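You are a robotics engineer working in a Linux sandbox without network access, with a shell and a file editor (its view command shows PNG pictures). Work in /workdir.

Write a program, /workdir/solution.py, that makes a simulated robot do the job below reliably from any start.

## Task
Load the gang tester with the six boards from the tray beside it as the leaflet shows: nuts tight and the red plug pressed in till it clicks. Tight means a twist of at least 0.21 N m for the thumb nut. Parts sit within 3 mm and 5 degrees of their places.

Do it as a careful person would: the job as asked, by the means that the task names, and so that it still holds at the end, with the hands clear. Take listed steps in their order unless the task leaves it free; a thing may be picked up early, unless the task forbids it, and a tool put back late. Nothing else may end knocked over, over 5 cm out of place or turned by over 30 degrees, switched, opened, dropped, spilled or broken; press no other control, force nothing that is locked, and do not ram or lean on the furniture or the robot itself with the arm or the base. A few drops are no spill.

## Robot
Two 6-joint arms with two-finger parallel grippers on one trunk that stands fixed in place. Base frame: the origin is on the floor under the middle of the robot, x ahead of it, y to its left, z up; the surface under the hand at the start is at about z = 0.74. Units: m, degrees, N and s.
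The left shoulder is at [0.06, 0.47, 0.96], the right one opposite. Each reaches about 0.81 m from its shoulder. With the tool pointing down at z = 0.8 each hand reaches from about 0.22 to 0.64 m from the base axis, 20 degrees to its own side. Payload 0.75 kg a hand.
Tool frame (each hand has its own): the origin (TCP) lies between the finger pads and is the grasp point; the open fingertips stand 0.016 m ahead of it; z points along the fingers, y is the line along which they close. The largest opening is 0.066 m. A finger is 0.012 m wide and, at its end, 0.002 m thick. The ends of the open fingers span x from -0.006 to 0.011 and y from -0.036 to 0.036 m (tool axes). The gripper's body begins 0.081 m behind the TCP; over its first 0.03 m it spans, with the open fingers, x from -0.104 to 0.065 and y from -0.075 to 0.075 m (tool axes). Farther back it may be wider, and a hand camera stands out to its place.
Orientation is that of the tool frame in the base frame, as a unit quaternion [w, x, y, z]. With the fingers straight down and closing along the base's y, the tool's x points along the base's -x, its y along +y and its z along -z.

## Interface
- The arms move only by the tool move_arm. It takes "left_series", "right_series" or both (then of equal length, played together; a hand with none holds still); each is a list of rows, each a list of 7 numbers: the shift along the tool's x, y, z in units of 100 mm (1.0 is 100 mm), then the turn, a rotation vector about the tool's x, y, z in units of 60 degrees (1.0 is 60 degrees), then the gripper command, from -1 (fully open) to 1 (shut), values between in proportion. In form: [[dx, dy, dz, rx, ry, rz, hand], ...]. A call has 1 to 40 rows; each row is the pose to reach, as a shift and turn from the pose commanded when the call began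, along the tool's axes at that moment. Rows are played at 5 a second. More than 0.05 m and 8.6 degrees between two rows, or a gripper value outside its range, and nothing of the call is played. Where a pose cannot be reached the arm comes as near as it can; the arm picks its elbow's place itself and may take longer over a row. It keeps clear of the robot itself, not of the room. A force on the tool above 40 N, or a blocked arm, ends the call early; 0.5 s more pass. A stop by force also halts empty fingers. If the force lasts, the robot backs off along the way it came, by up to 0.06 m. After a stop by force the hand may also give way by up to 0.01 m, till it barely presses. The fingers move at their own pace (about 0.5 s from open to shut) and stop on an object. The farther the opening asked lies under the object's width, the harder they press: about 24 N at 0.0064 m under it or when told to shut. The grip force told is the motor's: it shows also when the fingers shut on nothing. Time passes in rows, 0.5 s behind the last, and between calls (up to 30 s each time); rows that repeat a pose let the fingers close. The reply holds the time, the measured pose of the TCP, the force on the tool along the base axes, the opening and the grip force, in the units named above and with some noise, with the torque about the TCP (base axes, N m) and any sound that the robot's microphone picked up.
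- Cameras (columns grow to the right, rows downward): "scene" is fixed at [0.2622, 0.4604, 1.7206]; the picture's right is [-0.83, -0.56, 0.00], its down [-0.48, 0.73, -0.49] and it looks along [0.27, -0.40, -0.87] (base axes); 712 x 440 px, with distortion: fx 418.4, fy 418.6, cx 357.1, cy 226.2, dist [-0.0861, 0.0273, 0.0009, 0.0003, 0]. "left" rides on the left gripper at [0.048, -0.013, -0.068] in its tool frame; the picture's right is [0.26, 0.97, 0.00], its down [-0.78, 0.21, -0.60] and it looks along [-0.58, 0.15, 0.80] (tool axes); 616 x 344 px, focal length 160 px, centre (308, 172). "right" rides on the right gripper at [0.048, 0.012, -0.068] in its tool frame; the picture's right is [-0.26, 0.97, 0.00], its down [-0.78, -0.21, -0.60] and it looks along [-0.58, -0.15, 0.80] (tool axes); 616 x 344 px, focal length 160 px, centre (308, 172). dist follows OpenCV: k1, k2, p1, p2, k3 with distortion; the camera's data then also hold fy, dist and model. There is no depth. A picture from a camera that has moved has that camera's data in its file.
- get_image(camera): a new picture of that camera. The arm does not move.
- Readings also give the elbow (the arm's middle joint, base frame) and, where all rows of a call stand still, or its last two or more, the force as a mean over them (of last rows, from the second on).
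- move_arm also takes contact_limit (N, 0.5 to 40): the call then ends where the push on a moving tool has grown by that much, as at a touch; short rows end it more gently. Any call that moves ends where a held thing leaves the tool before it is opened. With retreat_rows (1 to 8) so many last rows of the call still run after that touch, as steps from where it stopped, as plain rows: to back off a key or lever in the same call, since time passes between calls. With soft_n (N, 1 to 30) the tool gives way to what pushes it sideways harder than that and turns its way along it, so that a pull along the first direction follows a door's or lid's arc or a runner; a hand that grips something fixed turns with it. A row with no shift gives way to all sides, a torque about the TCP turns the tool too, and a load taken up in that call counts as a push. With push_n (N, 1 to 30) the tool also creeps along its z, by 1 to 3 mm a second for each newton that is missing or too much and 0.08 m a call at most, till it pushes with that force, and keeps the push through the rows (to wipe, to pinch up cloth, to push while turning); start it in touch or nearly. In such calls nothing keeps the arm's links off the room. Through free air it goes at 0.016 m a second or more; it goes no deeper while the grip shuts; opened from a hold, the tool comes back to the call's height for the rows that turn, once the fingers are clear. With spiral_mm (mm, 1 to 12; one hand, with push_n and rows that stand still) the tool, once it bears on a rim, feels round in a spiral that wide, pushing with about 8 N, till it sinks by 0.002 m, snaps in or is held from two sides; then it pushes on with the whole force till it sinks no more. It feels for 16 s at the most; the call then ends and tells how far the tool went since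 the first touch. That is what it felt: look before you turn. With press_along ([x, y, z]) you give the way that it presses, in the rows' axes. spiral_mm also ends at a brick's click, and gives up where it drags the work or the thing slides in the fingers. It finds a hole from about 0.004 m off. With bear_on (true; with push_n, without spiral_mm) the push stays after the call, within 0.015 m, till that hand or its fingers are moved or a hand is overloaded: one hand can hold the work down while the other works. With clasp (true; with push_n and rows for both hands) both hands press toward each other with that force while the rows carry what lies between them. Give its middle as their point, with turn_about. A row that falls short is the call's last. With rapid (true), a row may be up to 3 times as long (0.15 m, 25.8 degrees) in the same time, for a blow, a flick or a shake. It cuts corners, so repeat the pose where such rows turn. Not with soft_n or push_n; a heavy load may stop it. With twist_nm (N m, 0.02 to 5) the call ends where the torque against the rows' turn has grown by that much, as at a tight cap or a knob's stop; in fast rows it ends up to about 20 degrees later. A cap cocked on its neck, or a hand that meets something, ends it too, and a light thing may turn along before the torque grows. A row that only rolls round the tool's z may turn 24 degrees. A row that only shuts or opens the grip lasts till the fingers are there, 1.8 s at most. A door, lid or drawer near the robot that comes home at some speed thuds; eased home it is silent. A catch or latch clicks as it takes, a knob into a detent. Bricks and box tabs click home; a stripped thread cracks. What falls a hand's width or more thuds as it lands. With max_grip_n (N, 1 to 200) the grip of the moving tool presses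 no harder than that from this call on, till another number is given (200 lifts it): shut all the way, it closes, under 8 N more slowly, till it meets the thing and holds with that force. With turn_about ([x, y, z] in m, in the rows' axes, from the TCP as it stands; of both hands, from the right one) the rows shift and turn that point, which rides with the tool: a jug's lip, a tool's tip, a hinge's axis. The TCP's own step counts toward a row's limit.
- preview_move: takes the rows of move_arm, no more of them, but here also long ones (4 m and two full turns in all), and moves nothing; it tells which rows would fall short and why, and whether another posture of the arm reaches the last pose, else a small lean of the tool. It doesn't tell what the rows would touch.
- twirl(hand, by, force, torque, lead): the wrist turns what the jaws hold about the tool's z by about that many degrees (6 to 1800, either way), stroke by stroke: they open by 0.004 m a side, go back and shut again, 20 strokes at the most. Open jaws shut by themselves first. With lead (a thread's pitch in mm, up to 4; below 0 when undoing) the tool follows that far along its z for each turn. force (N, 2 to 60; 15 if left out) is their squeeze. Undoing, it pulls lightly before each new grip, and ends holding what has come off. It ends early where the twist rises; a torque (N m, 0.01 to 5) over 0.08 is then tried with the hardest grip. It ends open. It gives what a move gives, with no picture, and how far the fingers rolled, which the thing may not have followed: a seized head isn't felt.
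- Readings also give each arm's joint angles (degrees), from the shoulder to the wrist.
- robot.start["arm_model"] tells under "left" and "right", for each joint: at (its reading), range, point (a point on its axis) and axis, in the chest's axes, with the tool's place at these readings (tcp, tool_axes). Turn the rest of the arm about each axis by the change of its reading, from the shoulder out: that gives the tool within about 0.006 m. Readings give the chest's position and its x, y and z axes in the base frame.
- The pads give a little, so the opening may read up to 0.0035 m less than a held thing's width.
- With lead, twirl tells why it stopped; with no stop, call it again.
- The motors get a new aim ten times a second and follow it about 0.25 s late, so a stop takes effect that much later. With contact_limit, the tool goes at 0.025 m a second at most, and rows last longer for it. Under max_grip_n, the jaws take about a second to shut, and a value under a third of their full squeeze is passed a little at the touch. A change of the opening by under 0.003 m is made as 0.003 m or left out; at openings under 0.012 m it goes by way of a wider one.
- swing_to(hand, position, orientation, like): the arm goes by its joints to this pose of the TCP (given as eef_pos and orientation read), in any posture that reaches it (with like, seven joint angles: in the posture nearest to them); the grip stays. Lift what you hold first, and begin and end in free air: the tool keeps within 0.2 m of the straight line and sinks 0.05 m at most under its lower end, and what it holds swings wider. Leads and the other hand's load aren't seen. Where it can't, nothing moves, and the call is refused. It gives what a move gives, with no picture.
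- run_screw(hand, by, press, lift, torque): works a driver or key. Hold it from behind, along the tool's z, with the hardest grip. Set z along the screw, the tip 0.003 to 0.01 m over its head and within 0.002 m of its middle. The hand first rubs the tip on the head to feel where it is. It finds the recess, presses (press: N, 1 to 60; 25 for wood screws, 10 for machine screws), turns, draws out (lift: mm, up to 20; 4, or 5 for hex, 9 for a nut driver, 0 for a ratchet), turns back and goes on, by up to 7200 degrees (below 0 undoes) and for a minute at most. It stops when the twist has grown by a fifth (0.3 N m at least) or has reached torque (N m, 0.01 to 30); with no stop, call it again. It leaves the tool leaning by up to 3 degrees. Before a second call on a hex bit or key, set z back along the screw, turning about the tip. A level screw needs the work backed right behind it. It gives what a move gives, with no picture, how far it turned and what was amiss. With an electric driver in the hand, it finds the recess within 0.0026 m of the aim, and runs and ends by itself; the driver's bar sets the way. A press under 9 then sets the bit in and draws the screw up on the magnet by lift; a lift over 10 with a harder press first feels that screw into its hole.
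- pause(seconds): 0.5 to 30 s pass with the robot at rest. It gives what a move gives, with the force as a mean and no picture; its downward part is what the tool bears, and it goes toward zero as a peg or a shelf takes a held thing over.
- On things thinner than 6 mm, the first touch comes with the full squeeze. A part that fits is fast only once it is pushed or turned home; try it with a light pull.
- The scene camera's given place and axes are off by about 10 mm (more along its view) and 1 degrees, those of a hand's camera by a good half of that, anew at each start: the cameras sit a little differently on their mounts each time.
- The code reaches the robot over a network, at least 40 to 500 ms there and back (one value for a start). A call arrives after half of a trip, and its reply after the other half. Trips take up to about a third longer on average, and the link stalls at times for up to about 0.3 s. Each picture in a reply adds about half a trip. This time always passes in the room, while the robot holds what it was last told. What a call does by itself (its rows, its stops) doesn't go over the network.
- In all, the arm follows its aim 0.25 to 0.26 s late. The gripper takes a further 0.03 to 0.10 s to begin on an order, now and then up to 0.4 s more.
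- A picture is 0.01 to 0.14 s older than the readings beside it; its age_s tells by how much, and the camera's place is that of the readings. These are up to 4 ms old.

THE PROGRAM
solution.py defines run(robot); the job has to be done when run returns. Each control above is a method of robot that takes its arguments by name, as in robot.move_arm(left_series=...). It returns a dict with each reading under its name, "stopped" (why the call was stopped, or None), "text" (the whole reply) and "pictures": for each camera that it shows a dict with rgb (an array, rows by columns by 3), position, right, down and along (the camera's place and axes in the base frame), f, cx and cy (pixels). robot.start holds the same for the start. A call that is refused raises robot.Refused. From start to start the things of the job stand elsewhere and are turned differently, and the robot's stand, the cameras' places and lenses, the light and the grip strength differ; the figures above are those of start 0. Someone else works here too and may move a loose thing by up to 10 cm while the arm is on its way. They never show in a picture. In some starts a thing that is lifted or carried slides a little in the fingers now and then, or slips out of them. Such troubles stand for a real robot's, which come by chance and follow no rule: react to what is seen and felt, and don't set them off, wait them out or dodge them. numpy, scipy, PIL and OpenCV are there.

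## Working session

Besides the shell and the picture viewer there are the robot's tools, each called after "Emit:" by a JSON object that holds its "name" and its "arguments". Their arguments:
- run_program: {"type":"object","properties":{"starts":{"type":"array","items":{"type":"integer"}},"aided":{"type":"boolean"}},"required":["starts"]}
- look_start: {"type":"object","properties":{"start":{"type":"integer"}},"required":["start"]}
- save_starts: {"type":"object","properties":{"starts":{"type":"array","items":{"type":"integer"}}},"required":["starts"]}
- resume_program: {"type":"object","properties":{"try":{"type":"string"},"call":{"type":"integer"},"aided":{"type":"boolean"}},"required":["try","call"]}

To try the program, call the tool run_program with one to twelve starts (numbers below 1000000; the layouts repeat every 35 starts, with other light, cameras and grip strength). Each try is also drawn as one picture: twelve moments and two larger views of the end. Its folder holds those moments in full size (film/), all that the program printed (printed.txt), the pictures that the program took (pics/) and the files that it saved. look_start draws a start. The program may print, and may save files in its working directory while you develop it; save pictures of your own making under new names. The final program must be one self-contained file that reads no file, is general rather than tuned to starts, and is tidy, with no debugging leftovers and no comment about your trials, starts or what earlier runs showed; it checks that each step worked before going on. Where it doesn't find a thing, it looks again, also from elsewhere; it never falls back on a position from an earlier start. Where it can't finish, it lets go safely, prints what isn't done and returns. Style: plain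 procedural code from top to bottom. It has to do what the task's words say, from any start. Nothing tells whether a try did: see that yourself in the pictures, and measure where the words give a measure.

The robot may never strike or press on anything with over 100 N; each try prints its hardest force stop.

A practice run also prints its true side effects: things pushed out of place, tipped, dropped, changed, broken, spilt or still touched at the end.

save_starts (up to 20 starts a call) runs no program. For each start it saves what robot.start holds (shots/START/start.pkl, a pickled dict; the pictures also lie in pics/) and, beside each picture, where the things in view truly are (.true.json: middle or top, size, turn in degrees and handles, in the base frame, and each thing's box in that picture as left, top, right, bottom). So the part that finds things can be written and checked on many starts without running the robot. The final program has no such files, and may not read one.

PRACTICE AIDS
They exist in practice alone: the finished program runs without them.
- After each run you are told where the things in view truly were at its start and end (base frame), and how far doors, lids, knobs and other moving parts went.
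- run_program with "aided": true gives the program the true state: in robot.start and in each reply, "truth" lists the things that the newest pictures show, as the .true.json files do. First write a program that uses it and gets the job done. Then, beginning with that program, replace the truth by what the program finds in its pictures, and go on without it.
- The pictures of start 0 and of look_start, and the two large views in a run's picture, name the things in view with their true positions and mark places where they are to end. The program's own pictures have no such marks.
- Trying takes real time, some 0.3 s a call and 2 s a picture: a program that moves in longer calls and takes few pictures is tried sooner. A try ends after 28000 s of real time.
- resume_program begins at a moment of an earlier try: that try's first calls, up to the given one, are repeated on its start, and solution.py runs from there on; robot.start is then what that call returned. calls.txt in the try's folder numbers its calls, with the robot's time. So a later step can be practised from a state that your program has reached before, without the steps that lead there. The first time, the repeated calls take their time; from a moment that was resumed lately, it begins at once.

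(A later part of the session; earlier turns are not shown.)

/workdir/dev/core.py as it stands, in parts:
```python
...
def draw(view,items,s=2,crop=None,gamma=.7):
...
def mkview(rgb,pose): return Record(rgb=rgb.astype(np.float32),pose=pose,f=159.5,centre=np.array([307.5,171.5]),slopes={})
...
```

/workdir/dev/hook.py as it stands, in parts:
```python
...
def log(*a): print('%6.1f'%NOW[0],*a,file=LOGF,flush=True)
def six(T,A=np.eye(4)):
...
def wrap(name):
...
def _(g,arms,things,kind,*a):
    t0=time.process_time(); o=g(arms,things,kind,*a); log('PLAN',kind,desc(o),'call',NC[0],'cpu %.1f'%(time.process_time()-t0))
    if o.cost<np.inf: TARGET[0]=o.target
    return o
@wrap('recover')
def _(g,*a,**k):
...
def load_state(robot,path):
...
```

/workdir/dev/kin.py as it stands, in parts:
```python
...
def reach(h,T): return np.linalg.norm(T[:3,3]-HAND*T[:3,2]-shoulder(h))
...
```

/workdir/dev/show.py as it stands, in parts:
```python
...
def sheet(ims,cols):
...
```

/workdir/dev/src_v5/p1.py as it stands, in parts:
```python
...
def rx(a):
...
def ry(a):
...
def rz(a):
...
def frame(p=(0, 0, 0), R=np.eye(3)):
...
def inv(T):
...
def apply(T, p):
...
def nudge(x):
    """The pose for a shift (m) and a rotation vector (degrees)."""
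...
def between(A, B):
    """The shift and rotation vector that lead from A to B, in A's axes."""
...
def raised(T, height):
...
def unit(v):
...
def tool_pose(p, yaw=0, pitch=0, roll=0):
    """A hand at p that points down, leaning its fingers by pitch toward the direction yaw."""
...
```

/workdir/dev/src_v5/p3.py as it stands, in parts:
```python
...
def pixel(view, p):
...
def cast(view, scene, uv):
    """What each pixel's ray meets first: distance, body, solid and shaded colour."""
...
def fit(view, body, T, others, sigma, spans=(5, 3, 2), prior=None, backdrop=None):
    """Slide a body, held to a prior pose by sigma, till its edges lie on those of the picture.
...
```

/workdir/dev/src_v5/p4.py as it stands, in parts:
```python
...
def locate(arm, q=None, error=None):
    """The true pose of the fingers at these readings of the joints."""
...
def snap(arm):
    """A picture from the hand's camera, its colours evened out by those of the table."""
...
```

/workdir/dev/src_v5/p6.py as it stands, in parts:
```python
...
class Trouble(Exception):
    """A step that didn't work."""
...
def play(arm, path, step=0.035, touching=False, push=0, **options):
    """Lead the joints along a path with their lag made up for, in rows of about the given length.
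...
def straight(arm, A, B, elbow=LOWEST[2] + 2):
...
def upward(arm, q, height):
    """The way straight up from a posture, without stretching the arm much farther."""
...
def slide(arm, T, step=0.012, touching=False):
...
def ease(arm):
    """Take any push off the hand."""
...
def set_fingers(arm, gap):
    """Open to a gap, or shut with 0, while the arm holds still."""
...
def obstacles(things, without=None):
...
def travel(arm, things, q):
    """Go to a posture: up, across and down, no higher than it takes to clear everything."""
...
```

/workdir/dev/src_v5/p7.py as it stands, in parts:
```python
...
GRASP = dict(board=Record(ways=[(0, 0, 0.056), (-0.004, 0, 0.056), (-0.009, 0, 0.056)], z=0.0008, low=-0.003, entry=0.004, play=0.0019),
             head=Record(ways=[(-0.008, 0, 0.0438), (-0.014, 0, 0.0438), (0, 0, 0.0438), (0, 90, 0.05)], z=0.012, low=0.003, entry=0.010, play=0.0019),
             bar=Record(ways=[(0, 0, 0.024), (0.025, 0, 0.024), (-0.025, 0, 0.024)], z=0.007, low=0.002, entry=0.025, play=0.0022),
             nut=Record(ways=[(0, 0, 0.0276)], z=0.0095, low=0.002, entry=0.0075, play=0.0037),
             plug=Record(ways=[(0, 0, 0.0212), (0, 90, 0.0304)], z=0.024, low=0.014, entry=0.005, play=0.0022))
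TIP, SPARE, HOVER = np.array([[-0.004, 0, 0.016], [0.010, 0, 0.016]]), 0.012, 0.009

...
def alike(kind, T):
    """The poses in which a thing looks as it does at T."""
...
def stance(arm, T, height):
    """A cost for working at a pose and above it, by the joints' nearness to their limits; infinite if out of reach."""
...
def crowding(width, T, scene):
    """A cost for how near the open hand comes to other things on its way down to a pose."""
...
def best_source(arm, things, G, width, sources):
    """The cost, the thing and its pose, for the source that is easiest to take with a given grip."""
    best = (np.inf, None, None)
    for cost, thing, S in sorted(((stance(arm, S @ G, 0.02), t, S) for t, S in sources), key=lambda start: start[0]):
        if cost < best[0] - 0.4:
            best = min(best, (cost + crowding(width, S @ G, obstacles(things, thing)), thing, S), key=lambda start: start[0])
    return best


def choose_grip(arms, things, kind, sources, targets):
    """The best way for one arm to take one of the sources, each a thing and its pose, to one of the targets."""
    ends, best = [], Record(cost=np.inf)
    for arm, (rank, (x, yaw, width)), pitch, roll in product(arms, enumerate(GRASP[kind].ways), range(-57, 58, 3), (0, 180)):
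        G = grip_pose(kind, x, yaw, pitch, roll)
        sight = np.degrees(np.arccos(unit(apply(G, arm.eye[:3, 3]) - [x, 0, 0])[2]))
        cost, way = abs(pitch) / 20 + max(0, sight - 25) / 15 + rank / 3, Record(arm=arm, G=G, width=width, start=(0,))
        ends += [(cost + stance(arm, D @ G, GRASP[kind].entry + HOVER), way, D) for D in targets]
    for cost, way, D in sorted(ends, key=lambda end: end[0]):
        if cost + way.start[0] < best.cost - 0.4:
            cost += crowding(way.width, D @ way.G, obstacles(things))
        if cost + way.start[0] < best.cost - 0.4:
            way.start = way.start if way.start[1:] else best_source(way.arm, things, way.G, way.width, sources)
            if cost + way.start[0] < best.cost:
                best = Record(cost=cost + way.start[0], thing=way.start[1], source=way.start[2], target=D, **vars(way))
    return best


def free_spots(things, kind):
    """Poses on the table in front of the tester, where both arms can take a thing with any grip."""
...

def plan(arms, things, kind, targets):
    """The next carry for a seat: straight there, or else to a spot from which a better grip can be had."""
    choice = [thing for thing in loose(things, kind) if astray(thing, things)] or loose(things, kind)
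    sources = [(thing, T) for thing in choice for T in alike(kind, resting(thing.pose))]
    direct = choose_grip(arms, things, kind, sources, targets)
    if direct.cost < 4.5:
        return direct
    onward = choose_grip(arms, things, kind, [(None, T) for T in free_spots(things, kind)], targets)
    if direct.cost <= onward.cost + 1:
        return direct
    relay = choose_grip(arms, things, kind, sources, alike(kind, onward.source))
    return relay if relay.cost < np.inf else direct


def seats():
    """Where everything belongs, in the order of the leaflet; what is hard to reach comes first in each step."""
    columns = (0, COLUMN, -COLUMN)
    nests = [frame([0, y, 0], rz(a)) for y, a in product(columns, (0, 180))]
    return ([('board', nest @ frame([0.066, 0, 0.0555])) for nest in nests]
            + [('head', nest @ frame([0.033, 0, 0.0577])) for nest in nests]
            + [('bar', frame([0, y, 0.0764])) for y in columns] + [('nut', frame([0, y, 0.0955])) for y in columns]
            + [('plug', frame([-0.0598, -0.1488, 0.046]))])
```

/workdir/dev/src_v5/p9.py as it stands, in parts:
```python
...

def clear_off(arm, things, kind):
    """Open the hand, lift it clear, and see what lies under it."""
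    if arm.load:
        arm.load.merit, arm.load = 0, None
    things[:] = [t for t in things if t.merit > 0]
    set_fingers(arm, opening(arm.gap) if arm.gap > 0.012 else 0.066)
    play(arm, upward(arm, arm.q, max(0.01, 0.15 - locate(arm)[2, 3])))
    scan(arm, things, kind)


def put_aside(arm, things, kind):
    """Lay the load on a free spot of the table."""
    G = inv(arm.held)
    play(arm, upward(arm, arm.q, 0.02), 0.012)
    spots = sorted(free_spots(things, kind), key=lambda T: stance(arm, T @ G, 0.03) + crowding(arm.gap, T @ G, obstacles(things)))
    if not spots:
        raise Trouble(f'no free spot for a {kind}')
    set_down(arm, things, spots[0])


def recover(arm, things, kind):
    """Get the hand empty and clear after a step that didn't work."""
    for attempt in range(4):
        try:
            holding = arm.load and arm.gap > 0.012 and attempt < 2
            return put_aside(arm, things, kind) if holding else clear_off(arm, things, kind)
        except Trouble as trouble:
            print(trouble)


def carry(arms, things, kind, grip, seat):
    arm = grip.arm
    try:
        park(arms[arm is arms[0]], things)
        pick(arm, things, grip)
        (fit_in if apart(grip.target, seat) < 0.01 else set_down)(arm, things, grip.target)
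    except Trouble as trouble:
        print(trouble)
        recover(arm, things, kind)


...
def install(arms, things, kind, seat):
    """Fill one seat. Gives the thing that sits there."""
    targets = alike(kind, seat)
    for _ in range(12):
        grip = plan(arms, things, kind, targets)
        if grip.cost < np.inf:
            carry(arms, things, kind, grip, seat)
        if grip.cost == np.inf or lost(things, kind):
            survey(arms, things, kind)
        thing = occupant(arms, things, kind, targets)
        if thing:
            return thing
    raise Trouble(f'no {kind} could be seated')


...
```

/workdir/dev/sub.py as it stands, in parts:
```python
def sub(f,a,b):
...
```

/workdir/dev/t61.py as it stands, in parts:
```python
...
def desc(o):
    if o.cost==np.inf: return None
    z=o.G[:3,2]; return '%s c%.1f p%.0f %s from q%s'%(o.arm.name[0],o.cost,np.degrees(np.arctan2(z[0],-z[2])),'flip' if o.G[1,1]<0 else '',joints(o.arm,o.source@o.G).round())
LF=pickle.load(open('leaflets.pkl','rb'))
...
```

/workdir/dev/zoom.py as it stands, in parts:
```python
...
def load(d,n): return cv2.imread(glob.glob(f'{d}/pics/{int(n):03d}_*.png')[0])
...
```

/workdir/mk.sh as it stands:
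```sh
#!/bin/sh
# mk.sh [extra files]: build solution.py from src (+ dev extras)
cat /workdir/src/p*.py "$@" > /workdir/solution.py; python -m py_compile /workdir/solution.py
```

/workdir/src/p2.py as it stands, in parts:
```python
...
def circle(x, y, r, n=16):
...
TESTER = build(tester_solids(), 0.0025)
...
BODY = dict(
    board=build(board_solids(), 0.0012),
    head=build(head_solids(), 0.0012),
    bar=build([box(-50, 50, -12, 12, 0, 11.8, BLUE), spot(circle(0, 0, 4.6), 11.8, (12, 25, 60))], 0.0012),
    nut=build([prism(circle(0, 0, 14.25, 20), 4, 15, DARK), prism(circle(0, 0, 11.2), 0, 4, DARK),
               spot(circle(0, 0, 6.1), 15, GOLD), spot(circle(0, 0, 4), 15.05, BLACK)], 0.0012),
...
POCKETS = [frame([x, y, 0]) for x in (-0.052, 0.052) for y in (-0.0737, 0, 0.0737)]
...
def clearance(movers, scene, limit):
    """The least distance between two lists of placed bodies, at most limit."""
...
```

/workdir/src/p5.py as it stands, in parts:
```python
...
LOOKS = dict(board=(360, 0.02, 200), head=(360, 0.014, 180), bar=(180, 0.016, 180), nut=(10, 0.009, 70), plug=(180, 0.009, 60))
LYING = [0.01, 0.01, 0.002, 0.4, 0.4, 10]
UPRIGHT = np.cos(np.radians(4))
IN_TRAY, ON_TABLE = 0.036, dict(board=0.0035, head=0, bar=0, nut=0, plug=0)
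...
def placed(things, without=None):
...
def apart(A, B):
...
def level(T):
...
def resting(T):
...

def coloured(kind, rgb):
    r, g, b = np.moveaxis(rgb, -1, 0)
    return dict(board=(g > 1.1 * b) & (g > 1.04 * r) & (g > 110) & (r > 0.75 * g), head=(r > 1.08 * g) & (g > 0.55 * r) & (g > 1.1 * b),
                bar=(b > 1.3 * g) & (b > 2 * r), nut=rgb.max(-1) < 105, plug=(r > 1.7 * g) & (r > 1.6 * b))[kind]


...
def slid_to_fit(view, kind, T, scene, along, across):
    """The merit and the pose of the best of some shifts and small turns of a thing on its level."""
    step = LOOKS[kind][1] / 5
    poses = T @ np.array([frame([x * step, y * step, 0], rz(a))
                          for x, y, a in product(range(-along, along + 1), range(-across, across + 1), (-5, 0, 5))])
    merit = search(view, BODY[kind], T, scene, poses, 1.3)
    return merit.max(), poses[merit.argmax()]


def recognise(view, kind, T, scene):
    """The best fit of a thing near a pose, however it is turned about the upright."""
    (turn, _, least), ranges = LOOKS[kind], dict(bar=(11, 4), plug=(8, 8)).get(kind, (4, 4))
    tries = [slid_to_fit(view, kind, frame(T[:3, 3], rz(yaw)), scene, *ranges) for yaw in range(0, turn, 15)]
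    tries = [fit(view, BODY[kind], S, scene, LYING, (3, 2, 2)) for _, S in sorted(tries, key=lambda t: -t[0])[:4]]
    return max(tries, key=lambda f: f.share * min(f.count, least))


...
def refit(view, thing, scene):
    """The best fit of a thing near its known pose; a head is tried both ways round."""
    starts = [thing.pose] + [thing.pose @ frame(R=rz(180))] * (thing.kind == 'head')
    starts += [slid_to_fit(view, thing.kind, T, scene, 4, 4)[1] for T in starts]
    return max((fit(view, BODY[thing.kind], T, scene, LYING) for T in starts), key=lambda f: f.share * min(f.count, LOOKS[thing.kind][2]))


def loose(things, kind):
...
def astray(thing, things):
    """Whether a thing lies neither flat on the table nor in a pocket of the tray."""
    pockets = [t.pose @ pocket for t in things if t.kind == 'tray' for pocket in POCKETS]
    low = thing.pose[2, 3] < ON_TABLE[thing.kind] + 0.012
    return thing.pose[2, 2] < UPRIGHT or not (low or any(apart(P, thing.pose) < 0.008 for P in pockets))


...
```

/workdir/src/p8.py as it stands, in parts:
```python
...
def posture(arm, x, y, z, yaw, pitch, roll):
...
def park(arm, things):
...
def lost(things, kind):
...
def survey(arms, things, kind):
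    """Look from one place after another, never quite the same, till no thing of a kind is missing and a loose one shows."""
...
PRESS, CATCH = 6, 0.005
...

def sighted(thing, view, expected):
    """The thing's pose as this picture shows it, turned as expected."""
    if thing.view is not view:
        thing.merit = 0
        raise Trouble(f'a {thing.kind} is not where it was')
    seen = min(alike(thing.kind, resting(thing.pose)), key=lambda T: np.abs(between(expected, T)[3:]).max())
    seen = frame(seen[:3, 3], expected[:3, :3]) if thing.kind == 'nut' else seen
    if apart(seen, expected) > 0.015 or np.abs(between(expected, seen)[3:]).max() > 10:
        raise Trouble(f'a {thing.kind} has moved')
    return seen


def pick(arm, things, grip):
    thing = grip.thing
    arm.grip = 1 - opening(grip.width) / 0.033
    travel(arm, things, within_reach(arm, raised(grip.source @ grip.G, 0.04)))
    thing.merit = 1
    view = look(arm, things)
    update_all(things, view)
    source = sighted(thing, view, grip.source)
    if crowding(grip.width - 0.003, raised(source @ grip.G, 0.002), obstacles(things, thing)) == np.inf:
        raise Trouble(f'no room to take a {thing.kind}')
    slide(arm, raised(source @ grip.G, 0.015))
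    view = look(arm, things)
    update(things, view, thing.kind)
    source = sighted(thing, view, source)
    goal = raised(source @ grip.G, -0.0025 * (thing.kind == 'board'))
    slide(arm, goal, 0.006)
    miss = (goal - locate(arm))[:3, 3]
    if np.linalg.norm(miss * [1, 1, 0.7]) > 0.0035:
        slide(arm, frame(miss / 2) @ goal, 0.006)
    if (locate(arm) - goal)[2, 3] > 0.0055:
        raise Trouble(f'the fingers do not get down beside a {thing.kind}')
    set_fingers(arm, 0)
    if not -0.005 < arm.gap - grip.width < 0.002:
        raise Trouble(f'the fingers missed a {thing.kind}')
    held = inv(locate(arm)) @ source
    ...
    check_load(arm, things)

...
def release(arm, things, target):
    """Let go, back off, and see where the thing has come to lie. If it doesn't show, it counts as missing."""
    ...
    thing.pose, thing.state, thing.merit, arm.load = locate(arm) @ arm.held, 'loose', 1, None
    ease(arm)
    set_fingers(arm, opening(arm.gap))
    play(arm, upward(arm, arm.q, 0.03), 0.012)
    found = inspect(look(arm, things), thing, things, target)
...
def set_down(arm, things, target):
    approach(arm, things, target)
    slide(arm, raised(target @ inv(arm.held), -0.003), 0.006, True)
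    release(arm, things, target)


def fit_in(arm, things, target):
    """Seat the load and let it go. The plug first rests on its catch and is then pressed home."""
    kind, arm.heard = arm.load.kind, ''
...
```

```bash
cd /workdir/dev; python - <<'E'
from sub import *
# ---- finder
sub('p5','''def coloured(kind, rgb):''','''def lowest(kind, T):
    return apply(T, BODY[kind].corners)[:, 2].min()


def leeway(T):
    """How far a thing that stays on its level may be off this pose, along its own axes."""
    return np.sqrt(np.square(LYING) @ np.square(T[:3, :3])).ravel()


def coloured(kind, rgb):''')
sub('p5','LYING = [0.01, 0.01, 0.002, 0.4, 0.4, 10]','LYING = [(0.01, 0.01, 0.002), (0.4, 0.4, 10)]')
sub('p5','''    poses = T @ np.array([frame([x * step, y * step, 0], rz(a))
                          for x, y, a in product(range(-along, along + 1), range(-across, across + 1), (-5, 0, 5))])
''','''    moves = [frame([x * step, y * step, 0], rz(a)) for x, y, a in product(range(-along, along + 1), range(-across, across + 1), (-5, 0, 5))]
    poses = level(T) @ moves @ inv(level(T)) @ T
''')
sub('p5','fit(view, BODY[kind], S, scene, LYING, (3, 2, 2))','fit(view, BODY[kind], S, scene, leeway(S), (3, 2, 2))')
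sub('p5','fit(view, BODY[thing.kind], T, scene, LYING) for','fit(view, BODY[thing.kind], T, scene, leeway(T)) for')
sub('p5','''    """Whether a thing lies neither flat on the table nor in a pocket of the tray."""
    pockets = [t.pose @ pocket for t in things if t.kind == 'tray' for pocket in POCKETS]
    low = thing.pose[2, 3] < ON_TABLE[thing.kind] + 0.012
    return thing.pose[2, 2] < UPRIGHT or not (low or any(apart(P, thing.pose) < 0.008 for P in pockets))
''','''    """Whether a thing is not stored as it should be: upright, a board in a pocket of the tray, the others on the table."""
    pockets = [t.pose @ pocket for t in things if t.kind == 'tray' for pocket in POCKETS]
    stored = any(apart(P, thing.pose) < 0.008 for P in pockets) if thing.kind == 'board' else thing.pose[2, 3] < 0.012
    return thing.pose[2, 2] < UPRIGHT or not stored
''')
# ---- planner
sub('p7','''    for cost, thing, S in sorted(((stance(arm, S @ G, 0.02), t, S) for t, S in sources), key=lambda start: start[0]):
        if cost < best[0] - 0.4:
            best = min(best, (cost + crowding(width, S @ G, obstacles(things, thing)), thing, S), key=lambda start: start[0])
''','''    for cost, thing, S in sorted(((stance(arm, S @ G, 0.02), t, S) for t, S in sources), key=lambda start: start[0]):
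        if cost < best[0] - 0.4:
            cost += crowding(width, raised(S @ G, TOUCH), obstacles(things, thing))
            best = min(best, (cost, thing, S), key=lambda start: start[0])
''')
sub('p7','''            cost += crowding(way.width, D @ way.G, obstacles(things))''','''            cost += crowding(way.width, raised(D @ way.G, TOUCH / 4), obstacles(things))''')
sub('p7','''TIP, SPARE, HOVER = np.array([[-0.004, 0, 0.016], [0.010, 0, 0.016]]), 0.012, 0.009''','''TIP, SPARE, HOVER, TOUCH = np.array([[-0.004, 0, 0.016], [0.010, 0, 0.016]]), 0.012, 0.009, 0.002''')
s=open('/workdir/src/p7.py').read()
a=s.index('def plan('); b=s.index('def seats(')
s=s[:a]+'''def route(arms, things, kind, choice, targets):
    """The next carry for one of some things: straight to the seat, or else to a spot from which a better grip can be had."""
    sources = [(thing, T) for thing in choice for T in alike(kind, resting(thing.pose))]
    things = [t for t in things if len(choice) > 1 or t is not choice[0]]
    direct = choose_grip(arms, things, kind, sources, targets)
    if direct.cost < 4.5:
        return direct
    onward = choose_grip(arms, things, kind, [(None, T) for T in free_spots(things, kind)], targets)
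    if direct.cost <= onward.cost + 1:
        return direct
    relay = choose_grip(arms, things, kind, sources, alike(kind, onward.source))
    return relay if relay.cost < np.inf else direct


def cheapest(moves, extra):
    """The move of least cost, once an extra cost that is slow to work out has been added."""
    best = Record(cost=np.inf)
    for move in sorted(moves, key=lambda m: m.cost):
        if move.cost < best.cost - 0.4:
            move.cost += extra(move)
            best = move if move.cost < best.cost else best
    return best


def righting_grip(arms, things, thing):
    """The grip on an overturned thing that comes most nearly from its upper side."""
    spec, floor, grips = GRASP[thing.kind], lowest(thing.kind, thing.pose) + 0.001, []
    for arm, S, (x, yaw, width), pitch, roll in product(arms, alike(thing.kind, thing.pose), spec.ways, range(-180, 180, 3), (0, 180)):
        T = S @ tool_pose([x, 0, spec.z], yaw, pitch, roll) @ frame([-0.003, 0, 0])
        if T[2, 2] < -0.65 and abs(T[2, 1]) < 0.5:
            T = T @ frame([0, 0, (max(floor, T[2, 3] - spec.z + spec.low) - apply(T, TIP)[:, 2].min()) / T[2, 2]])
            grips.append(Record(cost=abs(pitch) / 6 + stance(arm, T, 0.02) - 2 * T[2, 0], arm=arm, G=inv(S) @ T, width=width,
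                                thing=thing, source=S, target=None))
    return cheapest(grips, lambda g: crowding(g.width, raised(g.source @ g.G, TOUCH / 2), obstacles(things, thing)))


def laying(arm, things):
    """The most nearly upright pose that the hand can give its load on a free spot of the table."""
    kind, G = arm.load.kind, inv(arm.held)
    axis, spots = unit(np.cross([0, 0, 1], G[:3, 2])), free_spots(things, kind)
    for tilt in range(0, 120, 4):
        poses = [T @ nudge(np.r_[0, 0, 0, tilt * axis]) for T in spots]
        poses = [raised(T, -lowest(kind, T)) for T in poses]
        best = cheapest([Record(cost=stance(arm, T @ G, 0.05), pose=T) for T in poses],
                        lambda m: crowding(arm.gap, raised(m.pose @ G, -TOUCH if tilt else TOUCH), obstacles(things)))
        if best.cost < 6:
            return best.pose
    raise Trouble(f'no free spot for a {kind}')


def way_out(things, thing):
    """The shift that gets a thing farthest from the others without taking it through any of them."""
    scene, best = [(TESTER, np.eye(4))] + placed(things, thing), (-1, np.zeros(3))
    for direction in circle(0, 0, 1, 24):
        least = 0.002
        for length in np.arange(0, 0.13, 0.01):
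            T = frame([*length * np.array(direction), TOUCH]) @ thing.pose
            room = clearance([(BODY[thing.kind], T)], scene, 0.05)
            least = least if length else min(least, room - 0.001)
            if room < least or not (-0.27 < T[0, 3] < 0.13 and abs(T[1, 3]) < 0.48):
                break
            best = max(best, (room - 0.1 * length - 0.05 * T[0, 3] * (length > 0), T[:3, 3] - thing.pose[:3, 3]), key=lambda b: b[0])
    return best[1] * [1, 1, 0]


def dragging(arms, things, thing):
    """How to set the shut fingertips on the middle of a thing and draw it into the open."""
    body, shift, moves = BODY[thing.kind], way_out(things, thing), []
    above = Record(pose=tool_pose(apply(thing.pose, np.mean(body.bounds, 0)) + [0, 0, 0.1]), f=1, centre=0)
    top = apply(above.pose, [0, 0, cast(above, [(body, thing.pose)], [(0, 0)])[0][0]])
    for arm, yaw, pitch, roll in product(arms, range(0, 360, 30), (0, 15, 30), (0, 180)):
        T = tool_pose(top, yaw, pitch, roll) @ frame([-0.0045, 0, -0.016])
        moves.append(Record(cost=pitch / 20 + stance(arm, T, 0.03) + stance(arm, frame(shift) @ T, 0.03), arm=arm,
                            G=inv(thing.pose) @ T, width=-SPARE, thing=thing, source=thing.pose, shift=shift))
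    return cheapest(moves * int(shift.any()), lambda m: sum(
        crowding(m.width, frame(part * shift) @ m.source @ m.G, obstacles(things, thing)) for part in (0, 0.5, 1)))


def plan(arms, things, kind, targets):
    """The next move toward filling a seat, if there is one. Things that lie astray come first, as they may be in the way."""
    stock = loose(things, kind)
    strays, stored = ([t for t in stock if astray(t, things) == wanted] for wanted in (True, False))
    for choice in [[t] for t in strays] + [stored] * (len(stored) > 1) + [[t] for t in stored]:
        thing = choice[0]
        move = route(arms, things, kind, choice, targets) if thing.pose[2, 2] > 0.7 else Record(cost=np.inf)
        if move.cost == np.inf and len(choice) == 1 and thing.pose[2, 2] < UPRIGHT:
            move = righting_grip(arms, things, thing)
        if move.cost == np.inf and len(choice) == 1:
            move = dragging(arms, things, thing)
        if move.cost < np.inf:
            return move
    return None


'''+s[b:]
open('/workdir/src/p7.py','w').write(s)
# ---- handling
sub('p8','''    seen = frame(seen[:3, 3], expected[:3, :3]) if thing.kind == 'nut' else seen
''','''    seen = seen @ frame(R=rz(-between(expected, seen)[5])) if thing.kind == 'nut' else seen
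''')
sub('p8','''def pick(arm, things, grip):
    thing = grip.thing
''','''def reach(arm, things, grip):
    """Bring the fingers to just above their place at a thing, steering by the pictures. Gives the thing's pose."""
    thing = grip.thing
''')
sub('p8','raised(source @ grip.G, 0.002), obstacles','raised(source @ grip.G, TOUCH), obstacles')
sub('p8','''    source = sighted(thing, view, source)
    goal =''','''    return sighted(thing, view, source)


def drag(arm, things, move):
    """Draw a thing along under the fingertips, and see where it has got to."""
    T = raised(reach(arm, things, move) @ move.G, -TOUCH)
    slide(arm, T, 0.006, True)
    play(arm, [arm.goal] + straight(arm, T, frame(move.shift) @ T), 0.006, True, PRESS)
    move.thing.pose, move.thing.merit = frame(move.shift) @ move.thing.pose, 1
    ease(arm)
    clear_off(arm, things, move.thing.kind)


def pick(arm, things, grip):
    thing, source = grip.thing, reach(arm, things, grip)
    goal =''')
sub('p8','''    set_fingers(arm, 0)
    if not -0.005''','''    ease(arm)
    set_fingers(arm, 0)
    if not -0.005''')
sub('p8','''    slide(arm, raised(target @ inv(arm.held), -0.003), 0.006, True)
    release(arm, things, target)
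''','''    slide(arm, raised(target @ inv(arm.held), -0.003), 0.006, True)
    if target[2, 2] > UPRIGHT:
        return release(arm, things, target)
    ease(arm)
    clear_off(arm, things, arm.load.kind)
''')
s=open('/workdir/src/p9.py').read()
a=s.index('def clear_off('); b=s.index('def put_aside('); c=s.index('def recover(')
co=s[a:b]; s=s[:a]+s[c:]
open('/workdir/src/p9.py','w').write(s)
sub('p8','def sighted(',co+'def sighted(')
sub('p9','''            holding = arm.load and arm.gap > 0.012 and attempt < 2
            return put_aside(arm, things, kind) if holding else clear_off(arm, things, kind)
''','''            if not arm.load or arm.gap < 0.012 or attempt > 1:
                return clear_off(arm, things, kind)
            play(arm, upward(arm, arm.q, 0.02), 0.012)
            return set_down(arm, things, laying(arm, things))
''')
sub('p9','''def carry(arms, things, kind, grip, seat):
    arm = grip.arm
    try:
        park(arms[arm is arms[0]], things)
        pick(arm, things, grip)
        (fit_in if apart(grip.target, seat) < 0.01 else set_down)(arm, things, grip.target)
''','''def carry_out(arms, things, kind, move, seat):
    arm = move.arm
    try:
        park(arms[arm is arms[0]], things)
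        if move.width < 0:
            return drag(arm, things, move)
        pick(arm, things, move)
        target = laying(arm, things) if move.target is None else move.target
        (fit_in if apart(target, seat) < 0.01 else set_down)(arm, things, target)
''')
sub('p9','''    for _ in range(12):
        grip = plan(arms, things, kind, targets)
        if grip.cost < np.inf:
            carry(arms, things, kind, grip, seat)
        if grip.cost == np.inf or lost(things, kind):
            survey(arms, things, kind)
''','''    for _ in range(20):
        move = plan(arms, things, kind, targets)
        if move:
            carry_out(arms, things, kind, move, seat)
        else:
            things[:] = [t for t in things if t.kind != kind or t.state != 'loose']
        if lost(things, kind):
            survey(arms, things, kind)
''')
sub('/workdir/dev/hook.py',"""    if o.cost==np.inf: return None
""","""    if o is None or o.cost==np.inf: return None
    if o.width<0: return 'DRAG %s c%.1f from %s by %s'%(o.arm.name[0],o.cost,six(o.source)[:3].round(),(o.shift*1e3).round())
    if o.target is None: return 'RIGHT %s c%.1f from %s tilt %.0f hand %.0f camup %.1f w%.0f'%(o.arm.name[0],o.cost,six(o.source)[:3].round(),tilt(o.source),180-tilt(o.source@o.G),(o.source@o.G)[2,0],o.width*1e3)
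""")
sub('/workdir/dev/hook.py',"""    if o.cost<np.inf: TARGET[0]=o.target
    return o
""","""    if o and getattr(o,'target',None) is not None: TARGET[0]=o.target
    return o
def tilt(T): return np.degrees(np.arccos(np.clip(T[2,2],-1,1)))
@wrap('laying')
def _(g,arm,things):
    t0=time.process_time(); P=g(arm,things); TARGET[0]=P; log('LAYING',six(P)[:3].round(),'tilt %.0f hand %.0f'%(tilt(P),180-tilt(P@inv(arm.held))),'cpu %.1f'%(time.process_time()-t0)); return P
""")
E
cd ..; ./mk.sh dev/hook.py; cat dev/t61.py
```

```text
from core import *
def desc(o):
    if o.cost==np.inf: return None
    z=o.G[:3,2]; return '%s c%.1f p%.0f %s from q%s'%(o.arm.name[0],o.cost,np.degrees(np.arctan2(z[0],-z[2])),'flip' if o.G[1,1]<0 else '',joints(o.arm,o.source@o.G).round())
LF=pickle.load(open('leaflets.pkl','rb'))
for run in ('026_start8','025_start7','025_start0','026_start11'):
    A,things,_=pickle.load(open(f'/workdir/runs/{run}/state_15.pkl','rb')); arms=[Record(**a) for a in A]
    things.append(fixture('leaflet',LF[run]))
    print(run,[(t.kind,(t.pose[:2,3]*1e3).round().tolist()) for t in things if t.state=='loose'])
    for nut in loose(things,'nut'):
        T=[t for t in things if t.kind!='nut' or t is nut]
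        print('  ',(nut.pose[:2,3]*1e3).round(),[(desc(g),'relay' if g.cost<np.inf and apart(g.target,seat)>.01 else '') for kind,seat in seats()[15:18] for g in [plan(arms,T,kind,alike(kind,seat))]])
```

```bash
cd /workdir/dev; cat > t69.py <<'E'
from core import *
def tilt(T): return np.degrees(np.arccos(np.clip(T[2,2],-1,1)))
def desc(o):
    if o is None: return None
    if o.width<0: return 'DRAG %s c%.1f by %s'%(o.arm.name[0],o.cost,(o.shift*1e3).round())
    if o.target is None: return 'RIGHT %s c%.1f hand %.0f camup %.1f w%.0f'%(o.arm.name[0],o.cost,180-tilt(o.source@o.G),(o.source@o.G)[2,0],o.width*1e3)
    return 'ROUTE c%.1f'%o.cost
if __name__=='__main__':
  A,things0,_=pickle.load(open('/workdir/runs/029_start1/state_0.pkl','rb')); arms=[Record(**a) for a in A]
  print([(t.kind,(t.pose[:2,3]*1e3).round().tolist()) for t in things0 if t.kind in('tray','leaflet')])
  rng=np.random.default_rng(1)
  for kind,R in [('board',ry(174)),('head',rx(180)),('head',rx(90)),('head',ry(90)),('nut',rx(180)),('nut',rx(90)),('plug',rx(180)),('plug',ry(90)),('plug',rx(90)),('bar',rx(180)),('bar',rx(90))]:
    for p in((-.2,.1),(-.16,-.05)):
        T=frame([*p,0],rz(rng.uniform(0,360))@R); T=raised(T,-lowest(kind,T)); th=Record(kind=kind,state='loose',merit=1,view=None,pose=T)
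        things=[t for t in things0 if t.kind!=kind]+[th]; seat=[s for k,s in seats() if k==kind][-1]
        t0=time.time(); m=plan(arms,things,kind,alike(kind,seat)); t1=time.time(); out=desc(m)
        if m and m.width>0 and m.target is None:
            arm=m.arm; arm.load,arm.held,arm.gap=th,inv(m.G),m.width; th.state='held'
            try: P=laying(arm,things); out+=' -> tilt %.0f hand %.0f at %s'%(tilt(P),180-tilt(P@m.G),(P[:3,3]*1e3).round())
            except Trouble as e: out+=str(e)
            arm.load=None
        print(kind,'%.0f'%tilt(T),p,out,'%.1f %.1f'%(t1-t0,time.time()-t1),flush=True)
E
python t69.py
```

```text
[('leaflet', [142.0, 34.0]), ('tray', [-33.0, 304.0])]
board 174 (-0.2, 0.1) RIGHT l c22.9 hand 45 camup -0.7 w56 -> tilt 68 hand 61 at [-210.  -50.   39.] 0.3 0.8
board 174 (-0.16, -0.05) RIGHT l c21.9 hand 48 camup 0.7 w56 -> tilt 72 hand 66 at [-210.  -50.   40.] 0.2 0.7
head 180 (-0.2, 0.1) RIGHT l c22.0 hand 48 camup 0.7 w44 -> tilt 68 hand 64 at [-210.  -50.   22.] 0.3 0.7
head 180 (-0.16, -0.05) RIGHT l c21.7 hand 48 camup 0.7 w44 -> tilt 64 hand 68 at [-210.  -50.   21.] 0.3 0.7
head 90 (-0.2, 0.1) RIGHT l c10.6 hand 24 camup 0.4 w50 -> tilt 8 hand 58 at [-210.  -50.    3.] 0.2 0.2
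head 90 (-0.16, -0.05) DRAG r c0.0 by [-50.   0.   0.] 0.9 0.0
head 90 (-0.2, 0.1) RIGHT r c8.4 hand 33 camup 0.5 w44 -> tilt 0 hand 57 at [-210.   30.   -0.] 0.3 0.1
head 90 (-0.16, -0.05) RIGHT l c5.5 hand 48 camup 0.7 w44 -> tilt 0 hand 42 at [-210.   30.   -0.] 0.2 0.2
nut 180 (-0.2, 0.1) RIGHT r c21.7 hand 48 camup 0.7 w28 -> tilt 72 hand 60 at [-210.   30.   12.] 1.4 0.8
nut 180 (-0.16, -0.05) RIGHT l c21.7 hand 48 camup 0.7 w28 -> tilt 72 hand 60 at [-210.  -50.   12.] 1.4 0.8
nut 90 (-0.2, 0.1) RIGHT l c9.7 hand 43 camup -0.7 w28 -> tilt 0 hand 48 at [-250.   30.    0.] 0.7 0.1
nut 90 (-0.16, -0.05) RIGHT l c8.8 hand 37 camup 0.6 w28 -> tilt 0 hand 54 at [-210.  -50.    0.] 0.6 0.1
plug 180 (-0.2, 0.1) RIGHT l c24.9 hand 48 camup -0.7 w30 -> tilt 84 hand 48 at [-210.   30.    9.] 0.5 1.0
plug 180 (-0.16, -0.05) RIGHT r c21.7 hand 48 camup 0.7 w30 -> tilt 72 hand 60 at [-210.   30.    9.] 0.3 0.8
plug 90 (-0.2, 0.1) RIGHT l c7.6 hand 39 camup 0.6 w21 -> tilt 0 hand 51 at [-210.   30.    0.] 0.2 0.1
plug 90 (-0.16, -0.05) RIGHT l c8.5 hand 48 camup -0.7 w21 -> tilt 0 hand 42 at [-210.   30.    0.] 0.2 0.1
plug 90 (-0.2, 0.1) RIGHT l c13.4 hand 15 camup 0.3 w30 -> tilt 12 hand 63 at [-210.  -50.    2.] 0.2 0.3
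plug 90 (-0.16, -0.05) DRAG r c0.0 by [-50.   0.   0.] 0.6 0.0
bar 180 (-0.2, 0.1) RIGHT r c21.7 hand 48 camup 0.7 w24 -> tilt 56 hand 76 at [-210.  -50.   41.] 0.5 0.6
bar 180 (-0.16, -0.05) DRAG r c0.0 by [-40.   0.   0.] 1.6 0.0
bar 90 (-0.2, 0.1) DRAG l c0.0 by [-10.   0.   0.] 0.4 0.0
bar 90 (-0.16, -0.05) DRAG r c0.0 by [-40.   0.   0.] 0.2 0.0
```

```bash
cd /workdir/dev; python - <<'E'
from core import *
a=Record(side=1)
for p in[(0.42,-0.02,0.97,75,75,180),(0.42,-0.02,0.97,75,75,0),(0.42,-0.07,0.97,75,75,180),(0.42,-0.06,0.97,70,60,180),(0.42,-0.15,0.99,70,60,180)]: print(p,posture(a,*p).round())
E
cat > ex15.py <<'E'
def main(robot):
    arms,things=load_state(robot,'/workdir/runs/029_start1/state_0.pkl')
    for kind in('bar','nut','plug','head','board'):
        try:
            src=[(t,T) for t in loose(things,kind) for T in alike(kind,level(t.pose))]
            g=choose_grip(arms,things,kind,src,free_spots(things,kind)); arm=g.arm; other=arms[arm is arms[0]]; log('PLAN',desc(g))
            park(other,things); pick(arm,things,g)
            roll=180 if abs(arm.q[5])>90 else 0
            travel(arm,things,posture(arm,.42,-.02,.97,75,75,roll))
            other.grip=-1.; travel(other,things,posture(other,.42,-.15,.99,70,60,180))
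            for p in((.42,-.075,.97,75,75,180),(.42,-.06,.95,75,80,180)):
                play(other,[posture(other,*p)]); v=snap(other); v.pose=locate(other)@other.eye
                pickle.dump(dict(rgb=v.rgb,pose=v.pose,P=locate(arm)@arm.held,hand=locate(arm),gap=arm.gap),open('under_%s_%d.pkl'%(kind,p[4]),'wb'))
            play(other,[posture(other,.42,-.15,.99,70,60,180)]); park(other,things)
            set_down(arm,things,g.source)
        except Trouble as e: log('TROUBLE',e); recover(arm,things,kind)
E
cd ..; ./mk.sh dev/hook.py dev/ex15.py; grep "STATE 0" runs/029_start1/log.txt
```

```text
(0.42, -0.02, 0.97, 75, 75, 180) [ 40.  23. 106. 119.  39.  45.]
(0.42, -0.02, 0.97, 75, 75, 0) [  40.   23.  106.  119.   39. -135.]
(0.42, -0.07, 0.97, 75, 75, 180) [ 35.  19. 113. 116.  44.  43.]
(0.42, -0.06, 0.97, 70, 60, 180) [ 39.  15. 107.  88.  26.  76.]
(0.42, -0.15, 0.99, 70, 60, 180) [ 28.   5. 118.  83.  36.  74.]
  60.4 STATE 0 call 25 cpu 172 real 533
```

Emit:
{"name": "resume_program", "arguments": {"try": "029_start1", "call": 25, "aided": true}}

```text
start 1: the program ran to its end; ended at 522 s after 161 calls; force stops 0; side effects: none; picture: runs/030_start1/film.png
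truly, at the start (base frame, m): untested board middle [0.559, 0.357, 0.777], turned -77.0 degrees; probe head middle [0.446, -0.277, 0.751], turned -56.0 degrees; untested board middle [0.576, 0.286, 0.777], turned -77.0 degrees; probe head middle [0.433, -0.36, 0.751], turned -90.0 degrees; untested board middle [0.592, 0.214, 0.777], turned -77.0 degrees; probe head middle [0.425, -0.465, 0.751], turned -69.0 degrees; untested board middle [0.458, 0.335, 0.777], turned -77.0 degrees; probe head middle [0.569, -0.276, 0.751], turned -82.0 degrees; untested board middle [0.474, 0.263, 0.777], turned -77.0 degrees; probe head middle [0.555, -0.353, 0.751], turned -111.0 degrees; untested board middle [0.491, 0.191, 0.777], turned -77.0 degrees; probe head middle [0.517, -0.426, 0.751], turned -76.0 degrees; clamp bar middle [0.696, -0.271, 0.746], turned -95.0 degrees; clamp bar middle [0.664, -0.318, 0.746], turned -90.0 degrees; clamp bar middle [0.718, -0.365, 0.746], turned -90.0 degrees; thumb nut middle [0.631, -0.368, 0.747], turned -107.0 degrees
truly, at the end (base frame, m): untested board middle [0.554, 0.358, 0.777], turned -77.0 degrees; probe head middle [0.446, -0.277, 0.751], turned -56.0 degrees; untested board middle [0.57, 0.287, 0.777], turned -77.0 degrees; probe head middle [0.433, -0.36, 0.751], turned -90.0 degrees; untested board middle [0.587, 0.215, 0.777], turned -77.0 degrees; probe head middle [0.425, -0.465, 0.751], turned -69.0 degrees; untested board middle [0.455, 0.336, 0.777], turned -77.0 degrees; probe head middle [0.569, -0.276, 0.751], turned -82.0 degrees; untested board middle [0.479, 0.263, 0.784], turned -76.0 degrees; probe head middle [0.555, -0.353, 0.751], turned -111.0 degrees; untested board middle [0.488, 0.191,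 0.777], turned -77.0 degrees; probe head middle [0.517, -0.426, 0.751], turned -76.0 degrees; clamp bar middle [0.696, -0.271, 0.746], turned -95.0 degrees; clamp bar middle [0.667, -0.317, 0.746], turned -90.0 degrees; clamp bar middle [0.718, -0.365, 0.746], turned -90.0 degrees; thumb nut middle [0.631, -0.368, 0.747], turned -107.0 degrees
```

```bash
cd /workdir/dev; grep -E "TROUBLE|RELEASED" ../runs/030_start1/log.txt | cut -c1-150; cat > t70.py <<'E'
from core import *
from show import sheet
ims=[]
for kind in('bar','nut','plug','head','board'):
    for k in(75,80):
        d=pickle.load(open(f'/workdir/runs/030_start1/under_{kind}_{k}.pkl','rb')); v=mkview(d['rgb'],d['pose'])
        c=pixel(v,apply(inv(v.pose),d['P'][:3,3])); w=75 if kind in('bar','board') else 45
        x,y=np.clip(c,[w,w],[616-w,344-w]).astype(int)
        ims.append(cv2.resize(draw(v,[],3,(x-w,y-w,x+w,y+w)),(300,300),interpolation=cv2.INTER_CUBIC))
sheet(ims[::2]+ims[1::2],5)
E
python t70.py
```

```text
 159.8 RELEASED bar 1.00/240 [ 1.9 -0.1 -0.1  1.  -0.2 -0.1] up 0.2 TRUE [ 108.5 -287.2    6. ] y-90 t0
 246.2 RELEASED nut 0.93/168 [ 0.9 -1.1 -0.5 -0.5 -0.4 -0.2] up -0.3 TRUE far
 313.9 RELEASED plug 0.86/158 [-0.6 -0.1  0.1  0.8  1.4  1.3] up 0.7 
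 410.8 RELEASED head 0.96/626 [-0.4 -0.1  0.6  0.2  0.1 -0.1] up 0.7 TRUE [-133.5 -435.2   11. ] y-69 t0
 521.9 RELEASED board 0.99/477 [ 3.5  0.3  6.  -0.4 -0.3  1.5] up 6.2 TRUE [-79.5 292.8  44. ] y-76 t0
```

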